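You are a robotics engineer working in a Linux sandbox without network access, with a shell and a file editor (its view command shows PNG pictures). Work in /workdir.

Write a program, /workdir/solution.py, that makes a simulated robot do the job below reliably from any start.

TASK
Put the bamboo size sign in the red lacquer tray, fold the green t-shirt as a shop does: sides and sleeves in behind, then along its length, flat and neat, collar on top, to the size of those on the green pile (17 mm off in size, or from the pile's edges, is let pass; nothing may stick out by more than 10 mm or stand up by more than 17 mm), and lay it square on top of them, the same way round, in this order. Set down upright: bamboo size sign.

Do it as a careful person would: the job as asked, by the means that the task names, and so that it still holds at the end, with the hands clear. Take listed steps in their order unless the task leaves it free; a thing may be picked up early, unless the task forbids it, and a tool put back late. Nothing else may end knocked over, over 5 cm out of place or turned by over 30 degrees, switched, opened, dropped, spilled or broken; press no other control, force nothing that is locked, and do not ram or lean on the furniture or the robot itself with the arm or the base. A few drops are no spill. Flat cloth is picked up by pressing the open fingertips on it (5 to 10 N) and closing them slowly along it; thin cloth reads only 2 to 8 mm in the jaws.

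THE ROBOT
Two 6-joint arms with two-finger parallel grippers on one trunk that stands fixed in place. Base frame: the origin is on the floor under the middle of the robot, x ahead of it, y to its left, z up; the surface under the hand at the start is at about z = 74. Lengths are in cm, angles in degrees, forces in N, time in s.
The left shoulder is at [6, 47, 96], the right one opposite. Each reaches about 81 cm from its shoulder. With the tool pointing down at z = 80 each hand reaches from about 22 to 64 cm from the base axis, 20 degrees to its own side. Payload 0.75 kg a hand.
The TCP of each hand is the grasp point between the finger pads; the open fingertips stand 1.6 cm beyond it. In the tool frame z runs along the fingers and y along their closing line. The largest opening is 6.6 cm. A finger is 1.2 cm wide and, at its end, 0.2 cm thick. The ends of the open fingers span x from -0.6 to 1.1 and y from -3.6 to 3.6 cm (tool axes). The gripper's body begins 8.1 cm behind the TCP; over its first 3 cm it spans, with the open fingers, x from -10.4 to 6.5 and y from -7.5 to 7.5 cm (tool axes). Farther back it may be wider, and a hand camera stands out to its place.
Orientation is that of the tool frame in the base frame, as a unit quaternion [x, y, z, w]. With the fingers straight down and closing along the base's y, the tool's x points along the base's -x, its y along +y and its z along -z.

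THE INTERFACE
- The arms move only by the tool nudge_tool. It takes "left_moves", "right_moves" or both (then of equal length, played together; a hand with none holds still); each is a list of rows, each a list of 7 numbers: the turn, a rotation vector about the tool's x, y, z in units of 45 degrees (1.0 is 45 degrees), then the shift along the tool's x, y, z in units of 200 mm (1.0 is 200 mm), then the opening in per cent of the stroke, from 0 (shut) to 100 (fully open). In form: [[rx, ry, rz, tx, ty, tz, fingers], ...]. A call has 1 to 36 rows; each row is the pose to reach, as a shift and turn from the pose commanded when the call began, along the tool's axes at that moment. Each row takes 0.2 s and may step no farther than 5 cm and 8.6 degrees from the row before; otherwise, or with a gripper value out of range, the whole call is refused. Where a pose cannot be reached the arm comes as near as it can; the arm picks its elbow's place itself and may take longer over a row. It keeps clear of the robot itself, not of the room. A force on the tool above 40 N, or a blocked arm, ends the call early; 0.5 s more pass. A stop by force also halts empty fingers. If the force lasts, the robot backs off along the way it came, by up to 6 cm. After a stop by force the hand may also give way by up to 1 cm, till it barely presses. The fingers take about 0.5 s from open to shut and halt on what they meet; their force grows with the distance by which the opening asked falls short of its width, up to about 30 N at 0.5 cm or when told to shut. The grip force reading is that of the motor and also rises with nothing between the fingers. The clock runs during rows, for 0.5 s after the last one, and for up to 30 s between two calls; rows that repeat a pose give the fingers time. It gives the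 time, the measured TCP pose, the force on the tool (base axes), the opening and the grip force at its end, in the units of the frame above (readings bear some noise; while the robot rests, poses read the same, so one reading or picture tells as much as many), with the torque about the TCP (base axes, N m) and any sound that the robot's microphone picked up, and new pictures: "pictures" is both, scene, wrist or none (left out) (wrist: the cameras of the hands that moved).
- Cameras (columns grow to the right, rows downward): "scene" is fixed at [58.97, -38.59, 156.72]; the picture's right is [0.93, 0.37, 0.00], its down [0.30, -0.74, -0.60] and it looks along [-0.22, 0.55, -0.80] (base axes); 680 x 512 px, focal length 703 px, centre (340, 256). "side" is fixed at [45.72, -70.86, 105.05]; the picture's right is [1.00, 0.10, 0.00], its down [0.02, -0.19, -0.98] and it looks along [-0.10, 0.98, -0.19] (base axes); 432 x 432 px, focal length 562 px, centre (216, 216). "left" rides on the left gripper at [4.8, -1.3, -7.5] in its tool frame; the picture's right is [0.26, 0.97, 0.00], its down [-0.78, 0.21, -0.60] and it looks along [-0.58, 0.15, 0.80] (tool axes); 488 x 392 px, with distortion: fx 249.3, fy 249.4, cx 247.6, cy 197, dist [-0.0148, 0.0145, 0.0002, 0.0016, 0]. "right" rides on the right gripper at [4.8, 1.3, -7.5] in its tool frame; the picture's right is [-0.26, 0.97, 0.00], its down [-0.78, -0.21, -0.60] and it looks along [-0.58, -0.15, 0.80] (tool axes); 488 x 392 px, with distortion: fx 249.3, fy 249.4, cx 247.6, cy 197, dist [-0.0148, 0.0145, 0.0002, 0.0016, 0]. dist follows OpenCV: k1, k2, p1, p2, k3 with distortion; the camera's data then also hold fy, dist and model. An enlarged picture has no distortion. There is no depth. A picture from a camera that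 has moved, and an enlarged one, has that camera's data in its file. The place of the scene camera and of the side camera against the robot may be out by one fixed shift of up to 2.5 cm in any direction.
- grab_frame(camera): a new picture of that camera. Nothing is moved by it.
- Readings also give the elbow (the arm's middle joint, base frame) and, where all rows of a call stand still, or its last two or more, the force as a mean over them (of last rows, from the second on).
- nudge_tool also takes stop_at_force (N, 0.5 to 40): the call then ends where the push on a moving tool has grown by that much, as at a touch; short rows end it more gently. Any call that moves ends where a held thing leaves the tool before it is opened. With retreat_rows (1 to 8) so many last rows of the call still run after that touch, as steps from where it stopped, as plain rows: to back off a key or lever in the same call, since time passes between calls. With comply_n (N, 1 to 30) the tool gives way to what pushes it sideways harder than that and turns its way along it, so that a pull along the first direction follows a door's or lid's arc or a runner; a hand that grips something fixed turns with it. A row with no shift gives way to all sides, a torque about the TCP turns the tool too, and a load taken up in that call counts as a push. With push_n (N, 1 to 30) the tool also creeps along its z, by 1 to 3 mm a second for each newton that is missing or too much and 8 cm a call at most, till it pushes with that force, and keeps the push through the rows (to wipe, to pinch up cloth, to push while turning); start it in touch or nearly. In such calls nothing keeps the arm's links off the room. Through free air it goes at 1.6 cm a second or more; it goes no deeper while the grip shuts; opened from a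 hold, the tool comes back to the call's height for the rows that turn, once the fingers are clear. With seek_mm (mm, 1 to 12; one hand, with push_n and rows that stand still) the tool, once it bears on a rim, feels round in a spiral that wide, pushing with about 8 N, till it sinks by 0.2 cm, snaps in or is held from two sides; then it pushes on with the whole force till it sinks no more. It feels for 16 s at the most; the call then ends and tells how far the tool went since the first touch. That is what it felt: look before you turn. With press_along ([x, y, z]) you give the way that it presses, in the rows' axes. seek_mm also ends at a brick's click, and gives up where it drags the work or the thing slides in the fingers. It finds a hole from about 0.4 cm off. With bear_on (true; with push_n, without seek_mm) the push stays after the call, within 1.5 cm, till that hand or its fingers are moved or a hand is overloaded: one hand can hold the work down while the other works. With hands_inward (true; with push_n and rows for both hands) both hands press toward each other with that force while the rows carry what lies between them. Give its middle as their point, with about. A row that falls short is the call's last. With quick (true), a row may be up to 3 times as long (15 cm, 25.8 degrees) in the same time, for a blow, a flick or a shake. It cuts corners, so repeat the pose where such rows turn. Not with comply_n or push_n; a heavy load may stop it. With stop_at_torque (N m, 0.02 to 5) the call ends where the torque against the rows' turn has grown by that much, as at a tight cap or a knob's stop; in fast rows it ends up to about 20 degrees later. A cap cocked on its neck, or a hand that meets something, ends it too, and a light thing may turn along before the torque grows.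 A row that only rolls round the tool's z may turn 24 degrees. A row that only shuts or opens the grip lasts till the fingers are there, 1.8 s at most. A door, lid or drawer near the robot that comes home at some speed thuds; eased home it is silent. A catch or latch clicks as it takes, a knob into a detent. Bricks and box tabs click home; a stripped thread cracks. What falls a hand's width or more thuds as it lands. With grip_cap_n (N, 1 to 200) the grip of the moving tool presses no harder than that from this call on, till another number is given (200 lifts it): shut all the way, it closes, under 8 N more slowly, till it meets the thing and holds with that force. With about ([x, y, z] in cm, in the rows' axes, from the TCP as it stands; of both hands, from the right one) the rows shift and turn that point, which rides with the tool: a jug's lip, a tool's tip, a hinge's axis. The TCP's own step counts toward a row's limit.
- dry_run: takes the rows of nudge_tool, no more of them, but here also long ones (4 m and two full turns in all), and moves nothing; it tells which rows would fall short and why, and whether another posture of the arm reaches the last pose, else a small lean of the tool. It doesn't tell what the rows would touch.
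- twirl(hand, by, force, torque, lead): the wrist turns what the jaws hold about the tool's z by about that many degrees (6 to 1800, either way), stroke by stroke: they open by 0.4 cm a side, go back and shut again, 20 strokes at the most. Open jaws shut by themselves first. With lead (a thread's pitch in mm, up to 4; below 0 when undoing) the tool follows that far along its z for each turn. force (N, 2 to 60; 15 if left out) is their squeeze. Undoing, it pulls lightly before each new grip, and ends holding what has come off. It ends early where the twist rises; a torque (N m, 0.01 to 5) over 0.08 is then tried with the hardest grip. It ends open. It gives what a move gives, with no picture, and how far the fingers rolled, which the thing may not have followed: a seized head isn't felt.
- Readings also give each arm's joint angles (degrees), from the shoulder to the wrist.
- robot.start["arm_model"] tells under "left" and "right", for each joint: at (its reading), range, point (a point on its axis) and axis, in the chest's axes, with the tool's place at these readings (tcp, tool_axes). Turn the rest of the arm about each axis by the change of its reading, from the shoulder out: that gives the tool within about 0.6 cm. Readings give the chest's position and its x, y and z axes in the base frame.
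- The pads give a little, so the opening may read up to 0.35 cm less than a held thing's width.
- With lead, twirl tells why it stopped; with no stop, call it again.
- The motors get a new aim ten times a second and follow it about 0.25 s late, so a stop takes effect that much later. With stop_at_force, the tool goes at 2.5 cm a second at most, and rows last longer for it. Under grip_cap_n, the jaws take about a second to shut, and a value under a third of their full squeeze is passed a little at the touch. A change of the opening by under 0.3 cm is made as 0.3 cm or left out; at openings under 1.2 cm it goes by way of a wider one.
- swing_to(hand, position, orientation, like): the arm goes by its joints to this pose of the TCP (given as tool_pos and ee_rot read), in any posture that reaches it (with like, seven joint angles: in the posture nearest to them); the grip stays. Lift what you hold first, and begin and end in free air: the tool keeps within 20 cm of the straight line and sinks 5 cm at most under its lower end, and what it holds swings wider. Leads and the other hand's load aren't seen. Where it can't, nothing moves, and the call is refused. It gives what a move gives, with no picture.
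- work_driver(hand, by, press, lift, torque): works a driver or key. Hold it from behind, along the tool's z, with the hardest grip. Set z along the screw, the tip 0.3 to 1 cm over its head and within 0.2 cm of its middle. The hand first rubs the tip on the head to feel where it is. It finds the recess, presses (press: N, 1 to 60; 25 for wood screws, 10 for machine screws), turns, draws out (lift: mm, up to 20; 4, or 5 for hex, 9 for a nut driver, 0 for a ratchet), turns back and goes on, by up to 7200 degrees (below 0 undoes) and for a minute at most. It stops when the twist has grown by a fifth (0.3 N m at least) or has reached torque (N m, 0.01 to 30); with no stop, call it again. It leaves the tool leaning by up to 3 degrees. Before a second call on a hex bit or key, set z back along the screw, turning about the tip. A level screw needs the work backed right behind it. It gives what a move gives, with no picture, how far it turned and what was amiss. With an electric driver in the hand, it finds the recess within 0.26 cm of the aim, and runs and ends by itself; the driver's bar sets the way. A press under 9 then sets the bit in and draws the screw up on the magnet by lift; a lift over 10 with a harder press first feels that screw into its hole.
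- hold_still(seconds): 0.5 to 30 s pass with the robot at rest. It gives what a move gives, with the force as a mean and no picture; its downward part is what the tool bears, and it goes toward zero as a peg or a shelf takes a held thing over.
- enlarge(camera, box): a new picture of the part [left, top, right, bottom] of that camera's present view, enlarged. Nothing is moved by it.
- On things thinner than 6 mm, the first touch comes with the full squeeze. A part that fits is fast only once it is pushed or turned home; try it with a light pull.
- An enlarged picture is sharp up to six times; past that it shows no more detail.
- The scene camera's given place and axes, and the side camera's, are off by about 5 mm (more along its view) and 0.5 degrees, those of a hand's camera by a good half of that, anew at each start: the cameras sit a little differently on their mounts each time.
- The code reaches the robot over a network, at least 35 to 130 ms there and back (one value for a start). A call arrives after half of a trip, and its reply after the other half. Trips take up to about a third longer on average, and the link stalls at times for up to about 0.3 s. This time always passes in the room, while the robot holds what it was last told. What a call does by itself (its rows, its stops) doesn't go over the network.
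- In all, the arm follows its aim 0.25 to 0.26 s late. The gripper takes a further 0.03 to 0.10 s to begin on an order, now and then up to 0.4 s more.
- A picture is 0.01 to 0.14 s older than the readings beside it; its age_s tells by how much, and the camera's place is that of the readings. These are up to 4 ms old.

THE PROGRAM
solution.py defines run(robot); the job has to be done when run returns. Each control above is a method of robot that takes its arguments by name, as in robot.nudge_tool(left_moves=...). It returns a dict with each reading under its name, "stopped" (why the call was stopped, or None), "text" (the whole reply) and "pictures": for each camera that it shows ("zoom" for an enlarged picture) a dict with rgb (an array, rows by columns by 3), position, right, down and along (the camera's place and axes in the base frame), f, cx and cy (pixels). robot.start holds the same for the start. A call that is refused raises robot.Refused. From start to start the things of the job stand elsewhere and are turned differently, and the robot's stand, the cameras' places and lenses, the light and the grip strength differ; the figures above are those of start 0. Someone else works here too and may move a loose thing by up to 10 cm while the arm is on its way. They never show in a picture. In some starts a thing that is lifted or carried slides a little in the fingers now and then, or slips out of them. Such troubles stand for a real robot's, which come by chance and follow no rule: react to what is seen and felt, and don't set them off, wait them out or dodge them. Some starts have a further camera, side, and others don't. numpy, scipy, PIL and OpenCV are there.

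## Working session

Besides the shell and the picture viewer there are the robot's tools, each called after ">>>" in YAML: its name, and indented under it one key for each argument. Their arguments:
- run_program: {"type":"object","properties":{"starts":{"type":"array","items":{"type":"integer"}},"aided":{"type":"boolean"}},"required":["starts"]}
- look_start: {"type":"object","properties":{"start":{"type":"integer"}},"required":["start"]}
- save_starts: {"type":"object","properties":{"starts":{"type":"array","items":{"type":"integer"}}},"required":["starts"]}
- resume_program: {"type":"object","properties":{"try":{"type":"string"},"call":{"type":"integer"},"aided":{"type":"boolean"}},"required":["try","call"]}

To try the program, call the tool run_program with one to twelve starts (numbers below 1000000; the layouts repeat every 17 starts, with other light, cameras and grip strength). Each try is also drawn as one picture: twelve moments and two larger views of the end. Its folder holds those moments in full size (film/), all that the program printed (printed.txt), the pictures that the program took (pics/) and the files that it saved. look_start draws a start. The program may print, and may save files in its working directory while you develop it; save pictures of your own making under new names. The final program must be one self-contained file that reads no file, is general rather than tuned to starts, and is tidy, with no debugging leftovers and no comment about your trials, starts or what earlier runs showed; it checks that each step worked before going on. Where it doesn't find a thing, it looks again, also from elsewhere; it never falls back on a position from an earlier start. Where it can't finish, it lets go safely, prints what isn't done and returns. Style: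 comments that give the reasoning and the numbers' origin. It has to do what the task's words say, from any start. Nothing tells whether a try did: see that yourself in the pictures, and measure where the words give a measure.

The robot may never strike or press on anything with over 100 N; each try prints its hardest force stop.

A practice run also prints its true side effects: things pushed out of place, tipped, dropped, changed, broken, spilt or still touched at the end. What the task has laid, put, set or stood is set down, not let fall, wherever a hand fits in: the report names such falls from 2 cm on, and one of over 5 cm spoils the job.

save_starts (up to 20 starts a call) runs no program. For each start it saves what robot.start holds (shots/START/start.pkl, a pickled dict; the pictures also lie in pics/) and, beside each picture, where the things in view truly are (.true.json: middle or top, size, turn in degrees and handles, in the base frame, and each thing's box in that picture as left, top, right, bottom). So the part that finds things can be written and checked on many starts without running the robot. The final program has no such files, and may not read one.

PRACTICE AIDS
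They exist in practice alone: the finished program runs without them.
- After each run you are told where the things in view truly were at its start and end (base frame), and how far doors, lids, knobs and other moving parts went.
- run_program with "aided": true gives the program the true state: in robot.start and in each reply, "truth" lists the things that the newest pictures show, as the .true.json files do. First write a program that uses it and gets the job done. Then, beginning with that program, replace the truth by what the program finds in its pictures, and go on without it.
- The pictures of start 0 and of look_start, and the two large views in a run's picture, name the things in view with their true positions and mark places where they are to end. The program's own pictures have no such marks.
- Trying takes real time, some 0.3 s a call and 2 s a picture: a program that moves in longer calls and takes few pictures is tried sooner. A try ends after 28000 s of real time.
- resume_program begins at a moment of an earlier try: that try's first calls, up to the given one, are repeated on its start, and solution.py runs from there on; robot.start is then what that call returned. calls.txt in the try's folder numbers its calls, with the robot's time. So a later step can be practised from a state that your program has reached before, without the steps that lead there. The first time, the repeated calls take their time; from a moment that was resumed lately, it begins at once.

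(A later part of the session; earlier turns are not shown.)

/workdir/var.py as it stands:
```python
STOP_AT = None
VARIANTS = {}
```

```bash
cd /workdir && ls && wc -l p0_head.py p1_vis.py p2_arm.py p3_job.py dev.py var.py && cat p0_head.py && cat p2_arm.py
```

```text
apex.pkl
build.sh
c1.py
c2.py
c3.py
chain.py
dev.py
e5.py
e6.py
e7.py
e8.py
e9.py
ed.py
ends.py
fin.py
kin.py
lay.pkl
lib0.py
lib1.py
lib2.py
mock.py
old
p0_head.py
p1_vis.py
p2_arm.py
p3_job.py
pics
pk.py
rl.py
runs
sheet.py
shots
shut.pkl
solution.py
start0
sv.py
t10.py
t11.py
t12.py
t13.py
t14.py
t15.py
t16.py
t17.py
t18.py
t19.py
t20.py
t21.py
t22.py
t23.py
t24.py
t25.py
t26.py
t27.py
t28.py
t29.py
t3.py
t30.py
t31.py
t32.py
t33.py
t34.py
t35.py
t36.py
t37.py
t38.py
t39.py
t40.py
t41.py
t42.py
t5.py
t6.py
t7.py
t8.py
t9.py
tops.py
v
var.py
vis.py
who.py
   80 p0_head.py
  365 p1_vis.py
  123 p2_arm.py
  681 p3_job.py
   43 dev.py
    2 var.py
 1294 total
"""Put the size sign in the tray, fold the t-shirt and lay it on the pile.

After the sign, the shirt is slid a quarter turn, so that each hand has one end of it.
Lifted along the first fold line and laid down the other way, it lies on its face with
one side folded in. The second side is folded over, the strip is slid another quarter
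turn, and its hem half is folded onto the sleeves. Both hands then lift the packet by
that crease and lay it on the pile, which turns it face up again. The right hand can't
reach the pile where it stands, so the pile is slid nearer for this, and back afterwards.

Lengths are in cm and angles in degrees, in the base frame. A hand's pose is that of
the point between its fingertips. Sizes of things were measured on the things.
"""
import contextlib

import cv2
import numpy as np
from scipy.spatial import cKDTree
from scipy.spatial.transform import Rotation

HANDS = ("left", "right")
SIDES = {"left": 1, "right": -1}
CAMERAS = (*HANDS, "scene")
TABLE = 74.0
UP = np.array([0.0, 0.0, 1.0])


class Failed(Exception):
    """A step can't be finished; the text says why."""


class Missed(Failed):
    """A step went wrong in a way that allows another try."""


def expect(condition, otherwise, kind=Failed):
    if not condition:
        raise kind(otherwise)


# ---------------------------------------------------------------- geometry

def vec(*values):
    return np.array(values, float)


def at(point, z):
    return vec(point[0], point[1], z)


def heading(angle):
    return vec(np.cos(np.radians(angle)), np.sin(np.radians(angle)), 0)


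def bearing(v):
    return np.degrees(np.arctan2(v[1], v[0]))


def apart(p, q):
    """The distance as seen from above."""
    return np.hypot(p[0] - q[0], p[1] - q[1])


def wrap(angle, period=360):
    return (angle + period / 2) % period - period / 2


def about(axis, angle):
    return Rotation.from_rotvec(axis / np.linalg.norm(axis) * np.radians(angle)).as_matrix()


def lean(angle, toward):
    """The turn that makes hanging fingers point `angle` toward the bearing `toward`."""
    return about(np.cross(heading(toward), UP), angle)


def down(yaw):
    """Fingers straight down, closing across the bearing `yaw`; the camera looks along it."""
    return about(UP, yaw) @ np.diag([-1.0, 1.0, -1.0])


# ---------------------------------------------------------------- moving

FINGERTIP = 1.6   # beyond the TCP
STROKE = 6.6      # the largest opening
SHOULDER = {"left": vec(6, 47, 96), "right": vec(6, -47, 96)}
# Corners of the gripper's body, from the fingertips along the tool's axes.
BODY = np.array([(x, side * y, z) for x, y in ((6.5, 2.5), (2.5, 7.5), (-2.5, 7.5), (-10.4, 2.5))
                 for side in (1, -1) for z in (-9.7, -13)])


def spare_reach(hand, tip, turn):
    """How much farther the wrist could go. From the arm model: links of 30.6 and 30 cm, 21.6 cm
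    from wrist to fingertips, and an upper arm that can't sink under 4.6 cm above the shoulder."""
    wrist = tip - 21.6 * turn[:, 2] - SHOULDER[hand]
    if wrist[2] > 9:
        return 60.3 - np.linalg.norm(wrist)
    return 30.25 + np.sqrt(max(30 ** 2 - (wrist[2] - 4.6) ** 2, 0)) - np.hypot(*wrist[:2])


class Arms:
    """Moves both arms through poses of the base frame, keeping track of what was commanded."""

    def __init__(self, robot):
        self.robot, self.readings = robot, robot.start
        self.aim = {hand: self.pose(hand) for hand in HANDS}
        self.opening = {hand: self.width(hand) for hand in HANDS}
        self.wall = np.inf  # the x that the hands' bodies stay short of

    def pose(self, hand):
        turn = Rotation.from_quat(self.readings[hand + "_ee_rot"]).as_matrix()
        return vec(*self.readings[hand + "_tool_pos"]) + FINGERTIP * turn[:, 2], turn

    def tip(self, hand):
        return self.pose(hand)[0]

    def width(self, hand):
        return self.readings[hand + "_width"]

    def lag(self, hand):
        """How far the soft arm rests from its aim."""
        return self.aim[hand][0] - self.tip(hand)

    def within_reach(self, hand, tip, turn):
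        """The pose, with the fingers leant as far as it takes to get there and to keep off the wall."""
        away = bearing(tip - SHOULDER[hand])
        turn = max((lean(angle, away) @ turn for angle in range(0, 61, 2)),
                   key=lambda t: min(spare_reach(hand, tip, t), 1.5))
        return tip, min((lean(angle, 0) @ turn for angle in range(0, 41, 2)),
                        key=lambda t: max(tip[0] + max(BODY @ t[0]), self.wall))

    def move(self, ways, speed=14, rows=1, hold=0, **options):
        """Go through each hand's list of (tip, turn, opening); what is left out or None stays.

        Each leg takes at least `rows` rows, and the last pose is kept for `hold` more.
        Returns whether the end was reached."""
        most_turn = 22 if options.get("quick") else 8  # degrees a row, under the limits 25.8 and 8.6
        paths = {hand: [(*self.aim[hand], self.opening[hand])] for hand in ways}
        for leg in zip(*ways.values()):
            ends = {hand: [old if new is None else new for old, new in zip(paths[hand][-1], (*goal, None, None))]
                    for hand, goal in zip(ways, leg)}
            twists = {hand: Rotation.from_matrix(paths[hand][-1][1].T @ ends[hand][1]).as_rotvec() for hand in ways}
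            count = int(np.ceil(max(rows, *(np.linalg.norm(ends[h][0] - paths[h][-1][0]) / (0.2 * speed) for h in ways),
                                    *(np.degrees(np.linalg.norm(twists[h])) / most_turn for h in ways))))
            for hand, (end, _, final) in ends.items():
                tip, turn, opening = paths[hand][-1]
                for t in np.arange(1, count + 1) / count:
                    # The fingers shut by degrees but open at once: small steps open are slow.
                    paths[hand].append((tip + t * (end - tip), turn @ cv2.Rodrigues(t * twists[hand])[0],
                                        max(final, opening + t * (final - opening))))
        paths = {hand: path[1:] + path[-1:] * hold for hand, path in paths.items()}
        length = len(next(iter(paths.values())))
        return all(self.send({hand: path[k:k + 36] for hand, path in paths.items()}, options)
                   for k in range(0, length, 36))

    def send(self, paths, options):
        moves = {}
        for hand, path in paths.items():
            start, axes = self.aim[hand]
            moves[hand + "_moves"] = [
                [*(Rotation.from_matrix(axes.T @ turn).as_rotvec(degrees=True) / 45).tolist(),
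                 *(axes.T @ (tip - start - FINGERTIP * (turn[:, 2] - axes[:, 2])) / 20).tolist(),
                 float(np.clip(100 * opening / STROKE, 0, 100))] for tip, turn, opening in path]
        reply = self.robot.nudge_tool(**moves, **options)
        self.readings = {**self.readings, **reply}
        arrived = not reply["stopped"] and "out of reach" not in reply["text"]
        for hand, path in paths.items():
            tip, turn, self.opening[hand] = path[-1]
            if not arrived:
                tip, turn = self.pose(hand)
            elif "push_n" in options:
                # Pressing has moved the aim; the arm gives about 1.1 mm a newton.
                tip = tip + turn[:, 2] * (self.tip(hand)[2] - 0.11 * options["push_n"] - tip[2]) / turn[2, 2]
            self.aim[hand] = tip, turn
        expect(not reply["stopped"] or "left the tool" in reply["stopped"], "a hand has met something", Missed)
        return arrived

    def reach(self, ways, **options):
        """Go through (tip, turn) poses, leaning the fingers where a place is too far."""
        return self.move({hand: [self.within_reach(hand, *pose) for pose in way] for hand, way in ways.items()}, **options)

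    def travel(self, ways, **options):
        """Go fast through free air. The wrists roll by way of straight ahead, where they have no stop."""
        def halfway(start, end):
            yaws = [bearing(-turn[:, 0]) for turn in (start[1], end[1])]
            turned = about(UP, (yaws[1] - yaws[0]) / 2)
            return (start[0] + end[0]) / 2, Rotation.from_matrix([turned @ start[1], turned.T @ end[1]]).mean().as_matrix(), *end[2:]

        return self.move({hand: [halfway(self.aim[hand], way[0]), *way] for hand, way in ways.items()},
                         speed=45, quick=True, **options)

    def shift(self, steps, opening=None, **options):
        return self.move({hand: [(*self.within_reach(hand, self.aim[hand][0] + step, self.aim[hand][1]), opening)]
                          for hand, step in steps.items()}, **options)

    def settle(self, hand, tip, turn):
        """Go to a pose by the joints, which also makes the commanded pose known again."""
        reply = self.robot.swing_to(hand=hand, position=(tip - FINGERTIP * turn[:, 2]).tolist(),
                                    orientation=Rotation.from_matrix(turn).as_quat().tolist(),
                                    like=self.robot.start[hand + "_joint angles"])
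        self.readings = {**self.readings, **reply}
        self.aim[hand] = tip, turn
```

```bash
cd /workdir && sed -n 1,420p p3_job.py
```

```text
# ---------------------------------------------------------------- the job

# From the first poses the two hand cameras together see the pile, the tray and all the work.
LOOKOUT = {"left": (vec(31, 39, 116), down(-90)), "right": (vec(40, -37, 114), down(78))}
SECOND_LOOKOUT = {"left": (vec(32, 30, 112), down(0)), "right": (vec(30, -14, 112), down(0))}

# By how many cm and degrees a camera is truly off its reading.
HAND_ERROR = (0.6, 2.5)
SCENE_ERROR = (1.3, 0.5)
KNOWN_ERROR = (0.05, 0.1)  # once it has been fitted at that very pose
MOVED_ERROR = (0.6, 1.8)   # once it has been fitted at another pose,
LASTING = vec(0, 0, 0, 0.3, 0.3, 0.8)  # where this share of its error stays: mostly the wrist's roll

LEAST_MATCH = 0.4          # a thing matches its own outline by 0.6 to 0.9
CLOSE = (1.2, 0.6, 0.3, 0.2)  # scales for a fit that begins within 2 cm

LAYER = 0.4                # thickness of the cloth
NECK = 43.8                # from the hem to the back of the neck
STRIP_WIDTH = FOLDED_WIDTH - 0.5  # between the fold lines; the folds bulge by the rest
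HEM_WIDTH = STRIP_WIDTH - 1.9     # the hem half is narrower, so that it stays hidden

# Two hands side by side on an edge that runs across. They lean, to keep their bodies apart.
HEM_TURNS = {"left": lean(32, -90) @ down(90), "right": lean(32, 90) @ down(-90)}
CREASE_TURNS = {"left": lean(17, -90) @ down(-90), "right": lean(23, 90) @ down(-90)}
P = dict()


def abreast(turns, half, offsets, origin, yaw, path):
    """Poses for both hands, `half` to each side of a path of (along `yaw`, up, lean) from `origin`."""
    return {hand: [(origin + about(UP, yaw) @ vec(along, side * half, up) + offsets[hand],
                    about(UP, yaw) @ lean(angle, 0) @ turns[hand]) for along, up, angle in path]
            for hand, side in SIDES.items()}


class Job:
    def __init__(self, robot):
        self.robot, self.arms = robot, Arms(robot)
        self.grey, self.errors, self.views = {}, {}, {}
        self.mounts = dict.fromkeys(HANDS, np.zeros(3))
        self.shirt, self.tray, self.sign = flat_shirt(), tray_shape(), sign_shape(PILE_TOP)
        self.pile = [folded_shirt(PILE_TOP), folded_shirt(PILE_TOP - 2.1)]
        self.middle = None  # x of the table's middle
        self.collar = None  # outline of the strip's collar end, with its origin at the neck
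        self.home = None    # the pile's own place
        self.trail = {}     # the poses that what is held has come through
        self.tries = 0

    def attempt(self, step):
        for self.tries in range(3):
            try:
                return step()
            except Missed as miss:
                print(f"Trying again: {miss}.")
                note('MISSED', str(miss))
                self.put_back()
                self.look()
        self.tries += 1
        return step()

    def put_back(self):
        """Take what is held back the way it came, let go of it and lift the hands."""
        arms, trail, self.trail = self.arms, self.trail, {}
        if trail:
            arms.reach({hand: way[::-1] for hand, way in trail.items()}, speed=10)
        low = [hand for hand in HANDS if arms.tip(hand)[2] < TABLE + 15]
        if low:
            arms.move({hand: [(None, None, max(arms.opening[hand], arms.width(hand) + 2.5))] for hand in low})
            arms.shift(dict.fromkeys(low, 9 * UP))

    # ------------------------------------------------------------ looking

    def view(self, camera, at_lookout=False):
        picture = self.robot.grab_frame(camera=camera)["pictures"][camera]
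        grey = self.grey.setdefault(camera, table_colour(picture))
        pivot = self.arms.tip(camera) if camera in HANDS else vec(*picture["position"])
        if camera not in self.errors:
            return View(picture, grey, pivot, HAND_ERROR if camera in HANDS else SCENE_ERROR)
        if at_lookout or camera not in HANDS:
            return View(picture, grey, pivot, KNOWN_ERROR, self.errors[camera])
        turn = self.arms.pose(camera)[1]
        if not self.mounts[camera].any() and self.arms.width(camera) < 0.1:
            self.mounts[camera] = mount_error(picture, SIDES[camera], pivot, turn)
            note('mount', camera, self.mounts[camera])
        picture = {**picture, "position": picture["position"] + turn @ self.mounts[camera]}
        return View(picture, grey, pivot, MOVED_ERROR, LASTING * self.errors[camera])

    def look(self):
        arms = self.arms
        if apart(arms.tip("left"), arms.tip("right")) < 20:  # part before turning, or the hands' bodies meet
            arms.shift({hand: vec(0, 11 * side, 12) for hand, side in SIDES.items()}, speed=30, quick=True)
        arms.travel({hand: [(*LOOKOUT[hand], STROKE)] for hand in HANDS}, hold=2)
        for hand in HANDS:
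            if np.linalg.norm(arms.tip(hand) - LOOKOUT[hand][0]) > 1.8:  # more than sag and friction
                arms.settle(hand, *LOOKOUT[hand])
        self.views = {camera: self.view(camera, at_lookout=True) for camera in CAMERAS}

    def seen_by(self, cameras):
        return [self.views[camera] for camera in cameras]

    def find(self, name, shape, yaws, cameras=("left", "scene"), step=0.5):
        """Set the shape on the thing. If the last pictures don't show it, look from elsewhere."""
        match = search(self.seen_by(cameras), shape, yaws, step)
        note('find', name, match, shape.pose)
        if match < LEAST_MATCH:
            self.arms.travel({hand: [SECOND_LOOKOUT[hand]] for hand in HANDS}, hold=2)
            match = search([self.view(camera) for camera in cameras], shape, yaws, step)
            self.look()
        expect(match >= LEAST_MATCH, f"the {name} can't be found")

    def cloth(self, low, high):
        return cloth_outline(self.seen_by(HANDS), self.pile, TABLE + low, TABLE + high)

    def survey(self):
        """Find everything, and fit the cameras to it: the known outlines show how each is off."""
        self.look()
        self.find("t-shirt", self.shirt, range(-40, 41, 5), CAMERAS, step=1)
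        self.find("green pile", self.pile[0], range(-30, 31, 6))
        self.find("tray", self.tray, range(-180, 0, 10))
        self.pile[1].pose = self.pile[0].pose + (1, -0.7, -2)  # the lower shirt juts out by about this
        seen = adjust(self.seen_by(CAMERAS), [self.shirt, self.tray, *self.pile])
        note('seen', seen)
        expect(seen[0] > 0.5, "the t-shirt doesn't lie flat", Missed)
        for camera, view in self.views.items():
            view.expected, view.spread = view.error.copy(), np.repeat(KNOWN_ERROR, 3)
            self.errors[camera] = view.expected
        note('errors', *self.errors.values())
        note('poses', self.shirt.pose, self.tray.pose, *(p.pose for p in self.pile))
        # The pile's middle is 16 cm from the front of a table that is 55 cm deep.
        self.middle = self.pile[0].pose[0] + 11.2

    def hand_error(self, hand, shapes):
        """Where the fingertips truly are against the shapes, less where they are read."""
        view = self.view(hand)
        adjust([view], [], shapes, CLOSE)
        note('hand error', hand, view.error, [view.strays(shapes)], len(view.trace("green")[0]))
        # If a fresh look has just shown the same, it is only the cloth's bulges that don't fit.
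        expect(view.strays(shapes) < 0.85 or self.tries > 0, "the t-shirt has been moved", Missed)
        return at(view.error, 0)

    # ------------------------------------------------------------ holding

    def check_grip(self, hands, least, most):
        arms = self.arms
        expect(all(least < arms.width(hand) < most for hand in hands), "the jaws haven't got it", Missed)
        self.trail = {hand: [arms.pose(hand)] for hand in hands}

    def carry(self, ways, speed=12, exact=False, hold=0):
        """Carry what is held through (tip, turn) poses; `exact` makes up for the arms' present lag."""
        arms = self.arms
        if exact:
            lags = np.array([arms.lag(hand) for hand in ways])
            note('lag', *lags)
            lags[:, 1] = lags[:, 1].mean()  # the rest is the pull of the cloth between the hands
            ways = {hand: [(tip + lag, turn) for tip, turn in ways[hand]] for hand, lag in zip(ways, lags)}
        for _ in range(3):
            lead, way = next(iter(ways.items()))
            passed = len(way)
            if not arms.reach(ways, speed=speed, hold=hold):
                # Cloth that settles in the jaws may stop a call; a pose out of reach is left out.
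                nearest = np.argmin([np.linalg.norm(tip - arms.tip(lead)) for tip, _ in way])
                passed = nearest if arms.readings["stopped"] else nearest + 1
            for hand in ways:
                self.trail[hand] += ways[hand][:passed]
            expect(all(arms.width(hand) > 0.08 for hand in ways), "it has slipped out of the jaws", Missed)
            if passed == len(way):
                return
            ways = {hand: ways[hand][passed:] for hand in ways}
        raise Missed("the arms can't go that way")

    def let_go(self, wipes, opening=2.4):
        """Open, and leave along the cloth, so that the trailing finger lays the held bit flat."""
        self.trail = {}
        self.arms.move({hand: [(None, None, opening)] for hand in wipes})
        snap('side')
        self.arms.shift(wipes, speed=12)
        self.arms.shift(dict.fromkeys(wipes, vec(0.7, 0, 7)))  # a rising arm trails 0.7 cm toward the robot

    # ------------------------------------------------------------ the sign

    def find_sign(self):
        """Find the sign, on the pile or lower down. Returns whether it is in the tray."""
        views = self.seen_by(CAMERAS)
        for foot in (PILE_TOP, TABLE + TRAY_FLOOR):
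            self.sign = sign_shape(foot)
            self.find("sign", self.sign, range(-180, 0, 10))
            if all(abs(self.pile[0].local(self.sign.pose)) < (FOLDED_LENGTH / 2, FOLDED_WIDTH / 2)):
                break
        fallen = sign_shape(foot, SIGN_HEIGHT, SIGN_THICKNESS)
        fallen.pose = self.sign.pose.copy()
        misfits = []
        for shape in (self.sign, fallen):
            adjust(views, [shape])
            misfits.append(np.mean([view.strays([shape]) for view in views]))
        note('sign', foot, self.sign.pose, misfits, self.tray.local(self.sign.pose))
        expect(misfits[0] <= misfits[1], "the sign has fallen over")
        return all(abs(self.tray.local(self.sign.pose)) < ((TRAY_LENGTH - SIGN_LENGTH) / 2, (TRAY_WIDTH - SIGN_THICKNESS) / 2))

    def plan_placing(self, angles=(20, 30, 40)):
        """The lean of the grip on the sign, and the sign's yaw and place in the tray.

        The hand leans in the sign's own plane, which keeps the pads flat on it, brings a far
        tray within reach and keeps the hand's body off the wall behind it."""
        tray = self.tray
        yaw = wrap(tray.yaw + 90, 180) - 90
        # The wall is 28 cm behind the table's middle, and in any case behind the tray.
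        behind = max((tray.points @ tray.axes().T)[:, 0].max() + tray.pose[0], self.middle + 25)
        choices = []
        for angle in angles:
            for twist in (0, 10, -10, 20, -20):
                for nearer in (0, 0.6, 1.2):
                    place = tray.point(z=TABLE + 3) - nearer * heading(yaw + 90)
                    turn = lean(angle, yaw + twist) @ down(yaw + twist)
                    body = (place - 9.7 * turn[:, 2])[0] + 7.5 * abs(turn[0, 1])
                    trouble = max(1.5 - spare_reach("left", place, turn), 0) + max(body - behind, 0)
                    choices.append((10 * trouble + nearer + abs(twist) / 12 + angle / 30, angle, yaw + twist, place))
        return min(choices, key=lambda choice: choice[0])[1:]

    def take_sign(self, angle):
        """Grip the sign a little under its middle and lift it; returns the grip's height over its foot."""
        arms, sign = self.arms, self.sign
        foot, yaw = sign.levels[0], wrap(sign.yaw + 90, 180) - 90
        above = sign.point(z=PILE_TOP + 10.2) - 3.5 * heading(yaw)
        arms.travel({"left": [(above, lean(angle, yaw) @ down(yaw), STROKE)]}, hold=2)
        view = self.view("left")
        seen = adjust([view], [sign], self.pile, drift=(0.5, 0.5, 3))[0]
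        note('sign near', seen, sign.pose, view.error)
        expect(seen > 0.6 and np.linalg.norm(view.error[:3]) < 1.5, "the sign has been moved", Missed)
        grip = sign.point(z=foot + 2.2) + 0.5 * heading(yaw) - at(view.error, 0)
        for height in (4.5, 0):
            arms.move({"left": [(grip + height * UP + arms.lag("left"),)]})
        arms.move({"left": [(None, None, 0)]}, hold=2)
        self.check_grip(["left"], SIGN_THICKNESS - 0.6, SIGN_THICKNESS + 0.4)
        tip, turn = arms.tip("left"), arms.aim["left"][1]
        self.carry({"left": [(tip + (PILE_TOP - foot + 2.8) * UP, turn)]})
        return tip[2] - foot

    def place_sign(self, angle, held):
        arms, tray = self.arms, self.tray

        def pose(foot, error=0):
            _, yaw, place = self.plan_placing([angle])
            return at(place, foot + held) + 0.5 * heading(yaw) - error, lean(angle, yaw) @ down(yaw)

        for _ in range(3):
            self.carry({"left": [pose(PILE_TOP + 2.3)]}, hold=1)
            views = [self.view("left"), self.view("right", at_lookout=True), self.view("scene")]
            before = tray.pose.copy()
            seen = adjust(views, [tray], scales=CLOSE, drift=(1, 1, 3))[0]
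            note('tray', seen, tray.pose, views[0].error, held)
            if seen < 0.6:
                expect(search(views, tray, range(-180, 0, 10)) > LEAST_MATCH, "the tray has been moved", Missed)
            elif apart(tray.pose, before) < 1.5:
                break
        else:
            raise Missed("the tray can't be made out")
        self.carry({"left": [pose(TABLE + TRAY_FLOOR + height, at(views[0].error, 0)) for height in (4, 1.3)]}, speed=8)
        arms.shift({"left": -1.3 * UP}, rows=4, hold=2, push_n=2)
        self.trail = {}
        arms.move({"left": [(None, None, 5.5)]})
        arms.shift({"left": 9 * UP})

    def move_sign(self):
        if self.tries:
            self.find_tray()
        if not self.find_sign():
            angle = self.plan_placing()[0]
            self.place_sign(angle, self.take_sign(angle))
            self.look()
            self.find_tray()
            expect(self.find_sign(), "the sign doesn't stand in the tray", Missed)

    def find_tray(self):
        if adjust(self.seen_by(CAMERAS), [self.tray], scales=CLOSE, drift=(1, 1, 3))[0] < 0.7:
            self.find("tray", self.tray, range(-180, 0, 10))
            adjust(self.seen_by(CAMERAS), [self.tray])

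    # ------------------------------------------------------------ handling cloth

    def hover(self, grips, opening, outline, height=2.5):
        """Bring the hands over their grips (tip, turn), and fit their cameras to the cloth's outline.
        Returns for each hand what has to be added to a true place to get its reading."""
        arms = self.arms
        grips = {hand: arms.within_reach(hand, *grip) for hand, grip in grips.items()}
        arms.travel({hand: [(tip + (height + 7) * UP, turn, opening)] for hand, (tip, turn) in grips.items()})
        arms.move({hand: [(tip + height * UP, turn)] for hand, (tip, turn) in grips.items()}, hold=1)
        expect(all(apart(arms.tip(hand), grips[hand][0]) < 3 for hand in grips), "the t-shirt is out of reach")
        return {hand: -self.hand_error(hand, [outline, *self.pile]) for hand in grips}

    def press(self, tips, force):
        """From a hover, go over the places `tips` (as read) and press down."""
        arms = self.arms
        # The last 1.2 cm are crept along the fingers, which may lean.
        fingers = {hand: arms.aim[hand][1][:, 2] for hand in tips}
        steps = {hand: at(tip - arms.tip(hand) + 1.2 * fingers[hand] / fingers[hand][2], -1.8) for hand, tip in tips.items()}
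        arms.shift(steps, rows=2, hold=3 + force, push_n=force)

    def shut(self, ways, force, rows):
        self.arms.move(ways, rows=rows, push_n=force)
        self.arms.move({hand: [(None, None, 0)] for hand in ways})  # gives the jaws time

    def pinch(self, grips, outline):
        """Pinch up a ridge of the flat shirt. Its front and back together read 0.27 to 0.42 cm
        in the jaws, the front alone 0.2."""
        arms = self.arms
        offsets, empty = self.hover(grips, 3.6, outline), HANDS
        for opening, force in ((3.6, 7), (4.0, 8), (4.4, 9), (4.4, 10)):
            if force > 7:
                arms.move({hand: [(None, None, opening)] for hand in empty})
                arms.shift(dict.fromkeys(empty, 3.5 * UP))
            self.press({hand: grips[hand][0] + offsets[hand] for hand in empty}, force)
            self.shut({hand: [(arms.aim[hand][0] - 0.1 * UP, None, 0)] for hand in empty}, force, rows=5)
            empty = [hand for hand in HANDS if arms.width(hand) <= 0.25]
            if not empty:
                break
        self.check_grip(HANDS, 0.25 if self.tries < 2 else 0.12, 1.5)

    def clamp(self, edges, outline, depth, step, most, thickness=LAYER, force=4):
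        """Take edges (point, outward bearing, hand's turn) flat between the pads.

        One fingertip presses on the cloth `depth` inside the edge and stays there. The other
        slides in along the table and turns the edge up; the hand leans, by `most` degrees at most,
        to keep that one lower by `step`. Unlike a pinched ridge, this leaves no doubled cloth."""
        arms = self.arms
        opening = min(depth + 2.2, STROKE)

        def pose(hand, share):
            point, out, turn = edges[hand]
            half = opening * (1 - share) / 2
            angle = min(np.arctan2(step, 2 * half), np.radians(most))
            tip = at(point + (half * np.cos(angle) - depth) * heading(out), TABLE + half * np.sin(angle))
            return arms.within_reach(hand, tip, lean(np.degrees(angle), out + 180) @ turn)

        grips = {hand: pose(hand, 0) for hand in edges}
        offsets = self.hover(grips, opening, outline, height=2.3 + thickness / 2)
        self.press({hand: grips[hand][0] + offsets[hand] for hand in edges}, force)
        ways = {hand: [] for hand in edges}
        for hand, way in ways.items():
            # The arm trails its aim by half a centimetre.
            start = arms.aim[hand][0] - grips[hand][0] - 0.5 * heading(edges[hand][1])
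            for share in np.arange(1, 7) / 6:
                tip, turn = pose(hand, share)
                way.append((start + tip, turn, opening * (1 - share)))
        self.shut(ways, force, rows=1)
        snap(*edges)
        return offsets

    def clamp_far_end(self, outline, turns, half, depth, **options):
        """Clamp the end at which the shirt's frame lies, squarely and `half` to each side. Returns the
        hands' offsets, and the shifts that make up for misplaced grips once that end is turned over."""
        frame, ahead = self.shirt, wrap(self.shirt.yaw - 180)
        offsets = self.clamp({hand: (frame.point(0, -side * half), ahead, about(UP, ahead) @ turns[hand])
                              for hand, side in SIDES.items()}, outline, depth, **options)
        grips = {hand: frame.local(self.arms.tip(hand) - offsets[hand]) for hand in HANDS}
        note('grips', *grips.values())
        aside = (grips["left"][1] + grips["right"][1]) / 2
        return offsets, {hand: vec(grips[hand][0] - depth, -aside, 0) for hand in HANDS}

    def slide(self, touches, yaws, centre, stages, thickness):
        """Turn and shift the cloth on the table with the shut fingertips pressed on it.

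        `stages` lists the turn so far and where `centre` then is; the hands end at `yaws`."""
        arms, whole = self.arms, stages[-1][0]
        self.hover({hand: (touches[hand] + thickness * UP, down(yaws[hand] - whole)) for hand in HANDS},
                   0, self.cloth(0.3, 0.8 * thickness), height=2)
        self.press(touches, 3)
        between = (touches["left"] + touches["right"]) / 2
        ways = {}
        for hand, touch in touches.items():
            # The hands aim 0.8 cm farther apart each, or their lag would push up a wrinkle.
            arm = touch - centre + 0.8 * heading(bearing(touch - between))
            ways[hand] = [(at(place + about(UP, angle) @ arm, arms.aim[hand][0][2]), down(yaws[hand] - whole + angle))
                          for angle, place in stages]
        arms.reach(ways, rows=2, push_n=3)
        arms.shift(dict.fromkeys(HANDS, 6 * UP), speed=20)
        self.look()

    # ------------------------------------------------------------ folding

    def find_shirt(self):
        self.find("t-shirt", self.shirt, range(-40, 121, 5), HANDS, step=1)
        seen = adjust(self.seen_by(HANDS), [self.shirt], self.pile)[0]
        note('shirt', seen, self.shirt.pose)
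        expect(seen > 0.4, "the t-shirt doesn't lie flat")

    def shirt_part(self, wanted):
        """Fit one part of the flat outline alone: a wrinkle elsewhere then doesn't matter."""
        part = self.shirt.part(wanted)
        lay_along(part, self.cloth(0.25, 0.25))
        seen = adjust(self.seen_by(HANDS), [part], self.pile, CLOSE, drift=(2, 2, 5))[0]
        note('part', part.pose, seen)
        expect(seen > 0.4, "the t-shirt doesn't lie flat")
        return part

    def turn_shirt(self):
        """Slide the flat shirt round till its collar points left."""
        self.find_shirt()
        shirt, middle = self.shirt, self.middle
        self.arms.wall = middle + 25.7  # unlike the sign, cloth doesn't mind a hand that leans more
        centre = shirt.point(NECK / 2 + 0.6)
        # The left hand takes the shoulder, or as near to it as it reaches with a small lean.
        along = next((a for a in range(36, 16, -1) if apart(shirt.point(a, 16), SHOULDER["left"]) < 71.5), 16)
        touches = {"left": shirt.point(along, min(16, middle - 26)), "right": shirt.point(8, -10)}
        # The shirt first moves right, so that its sleeve passes the pile.
        aside = min(centre[1], -11.5)
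        stages = [((90 - shirt.yaw) * s, vec(np.interp(s, (0, 0.25, 0.6, 1), (centre[0], middle, middle - 1, middle)),
                                             np.interp(s, (0, 0.13, 0.5, 1), (centre[1], aside, aside, -8)), TABLE))
                  for s in np.arange(1, 13) / 12]
        self.slide(touches, {"left": 20, "right": 110}, centre, stages, LAYER)
        self.find_shirt()
        expect(abs(shirt.yaw - 90) < 12 and apart(shirt.point(NECK / 2), stages[-1][1]) < 6,
               "the t-shirt hasn't followed the hands", Missed)

    def fold_first_side(self):
        """Lift the shirt by the near fold line and lay it on its face, away from the robot."""
        arms = self.arms
        if self.tries:
            self.find_shirt()
        top = self.shirt_part(lambda along, across: (along > 29) & (across > -8))
        hem = self.shirt_part(lambda along, across: (along < 9) & (across > -17))
        # The folded edge comes to lie 1.25 and 0.6 cm inside the pinches: the bend takes this much.
```

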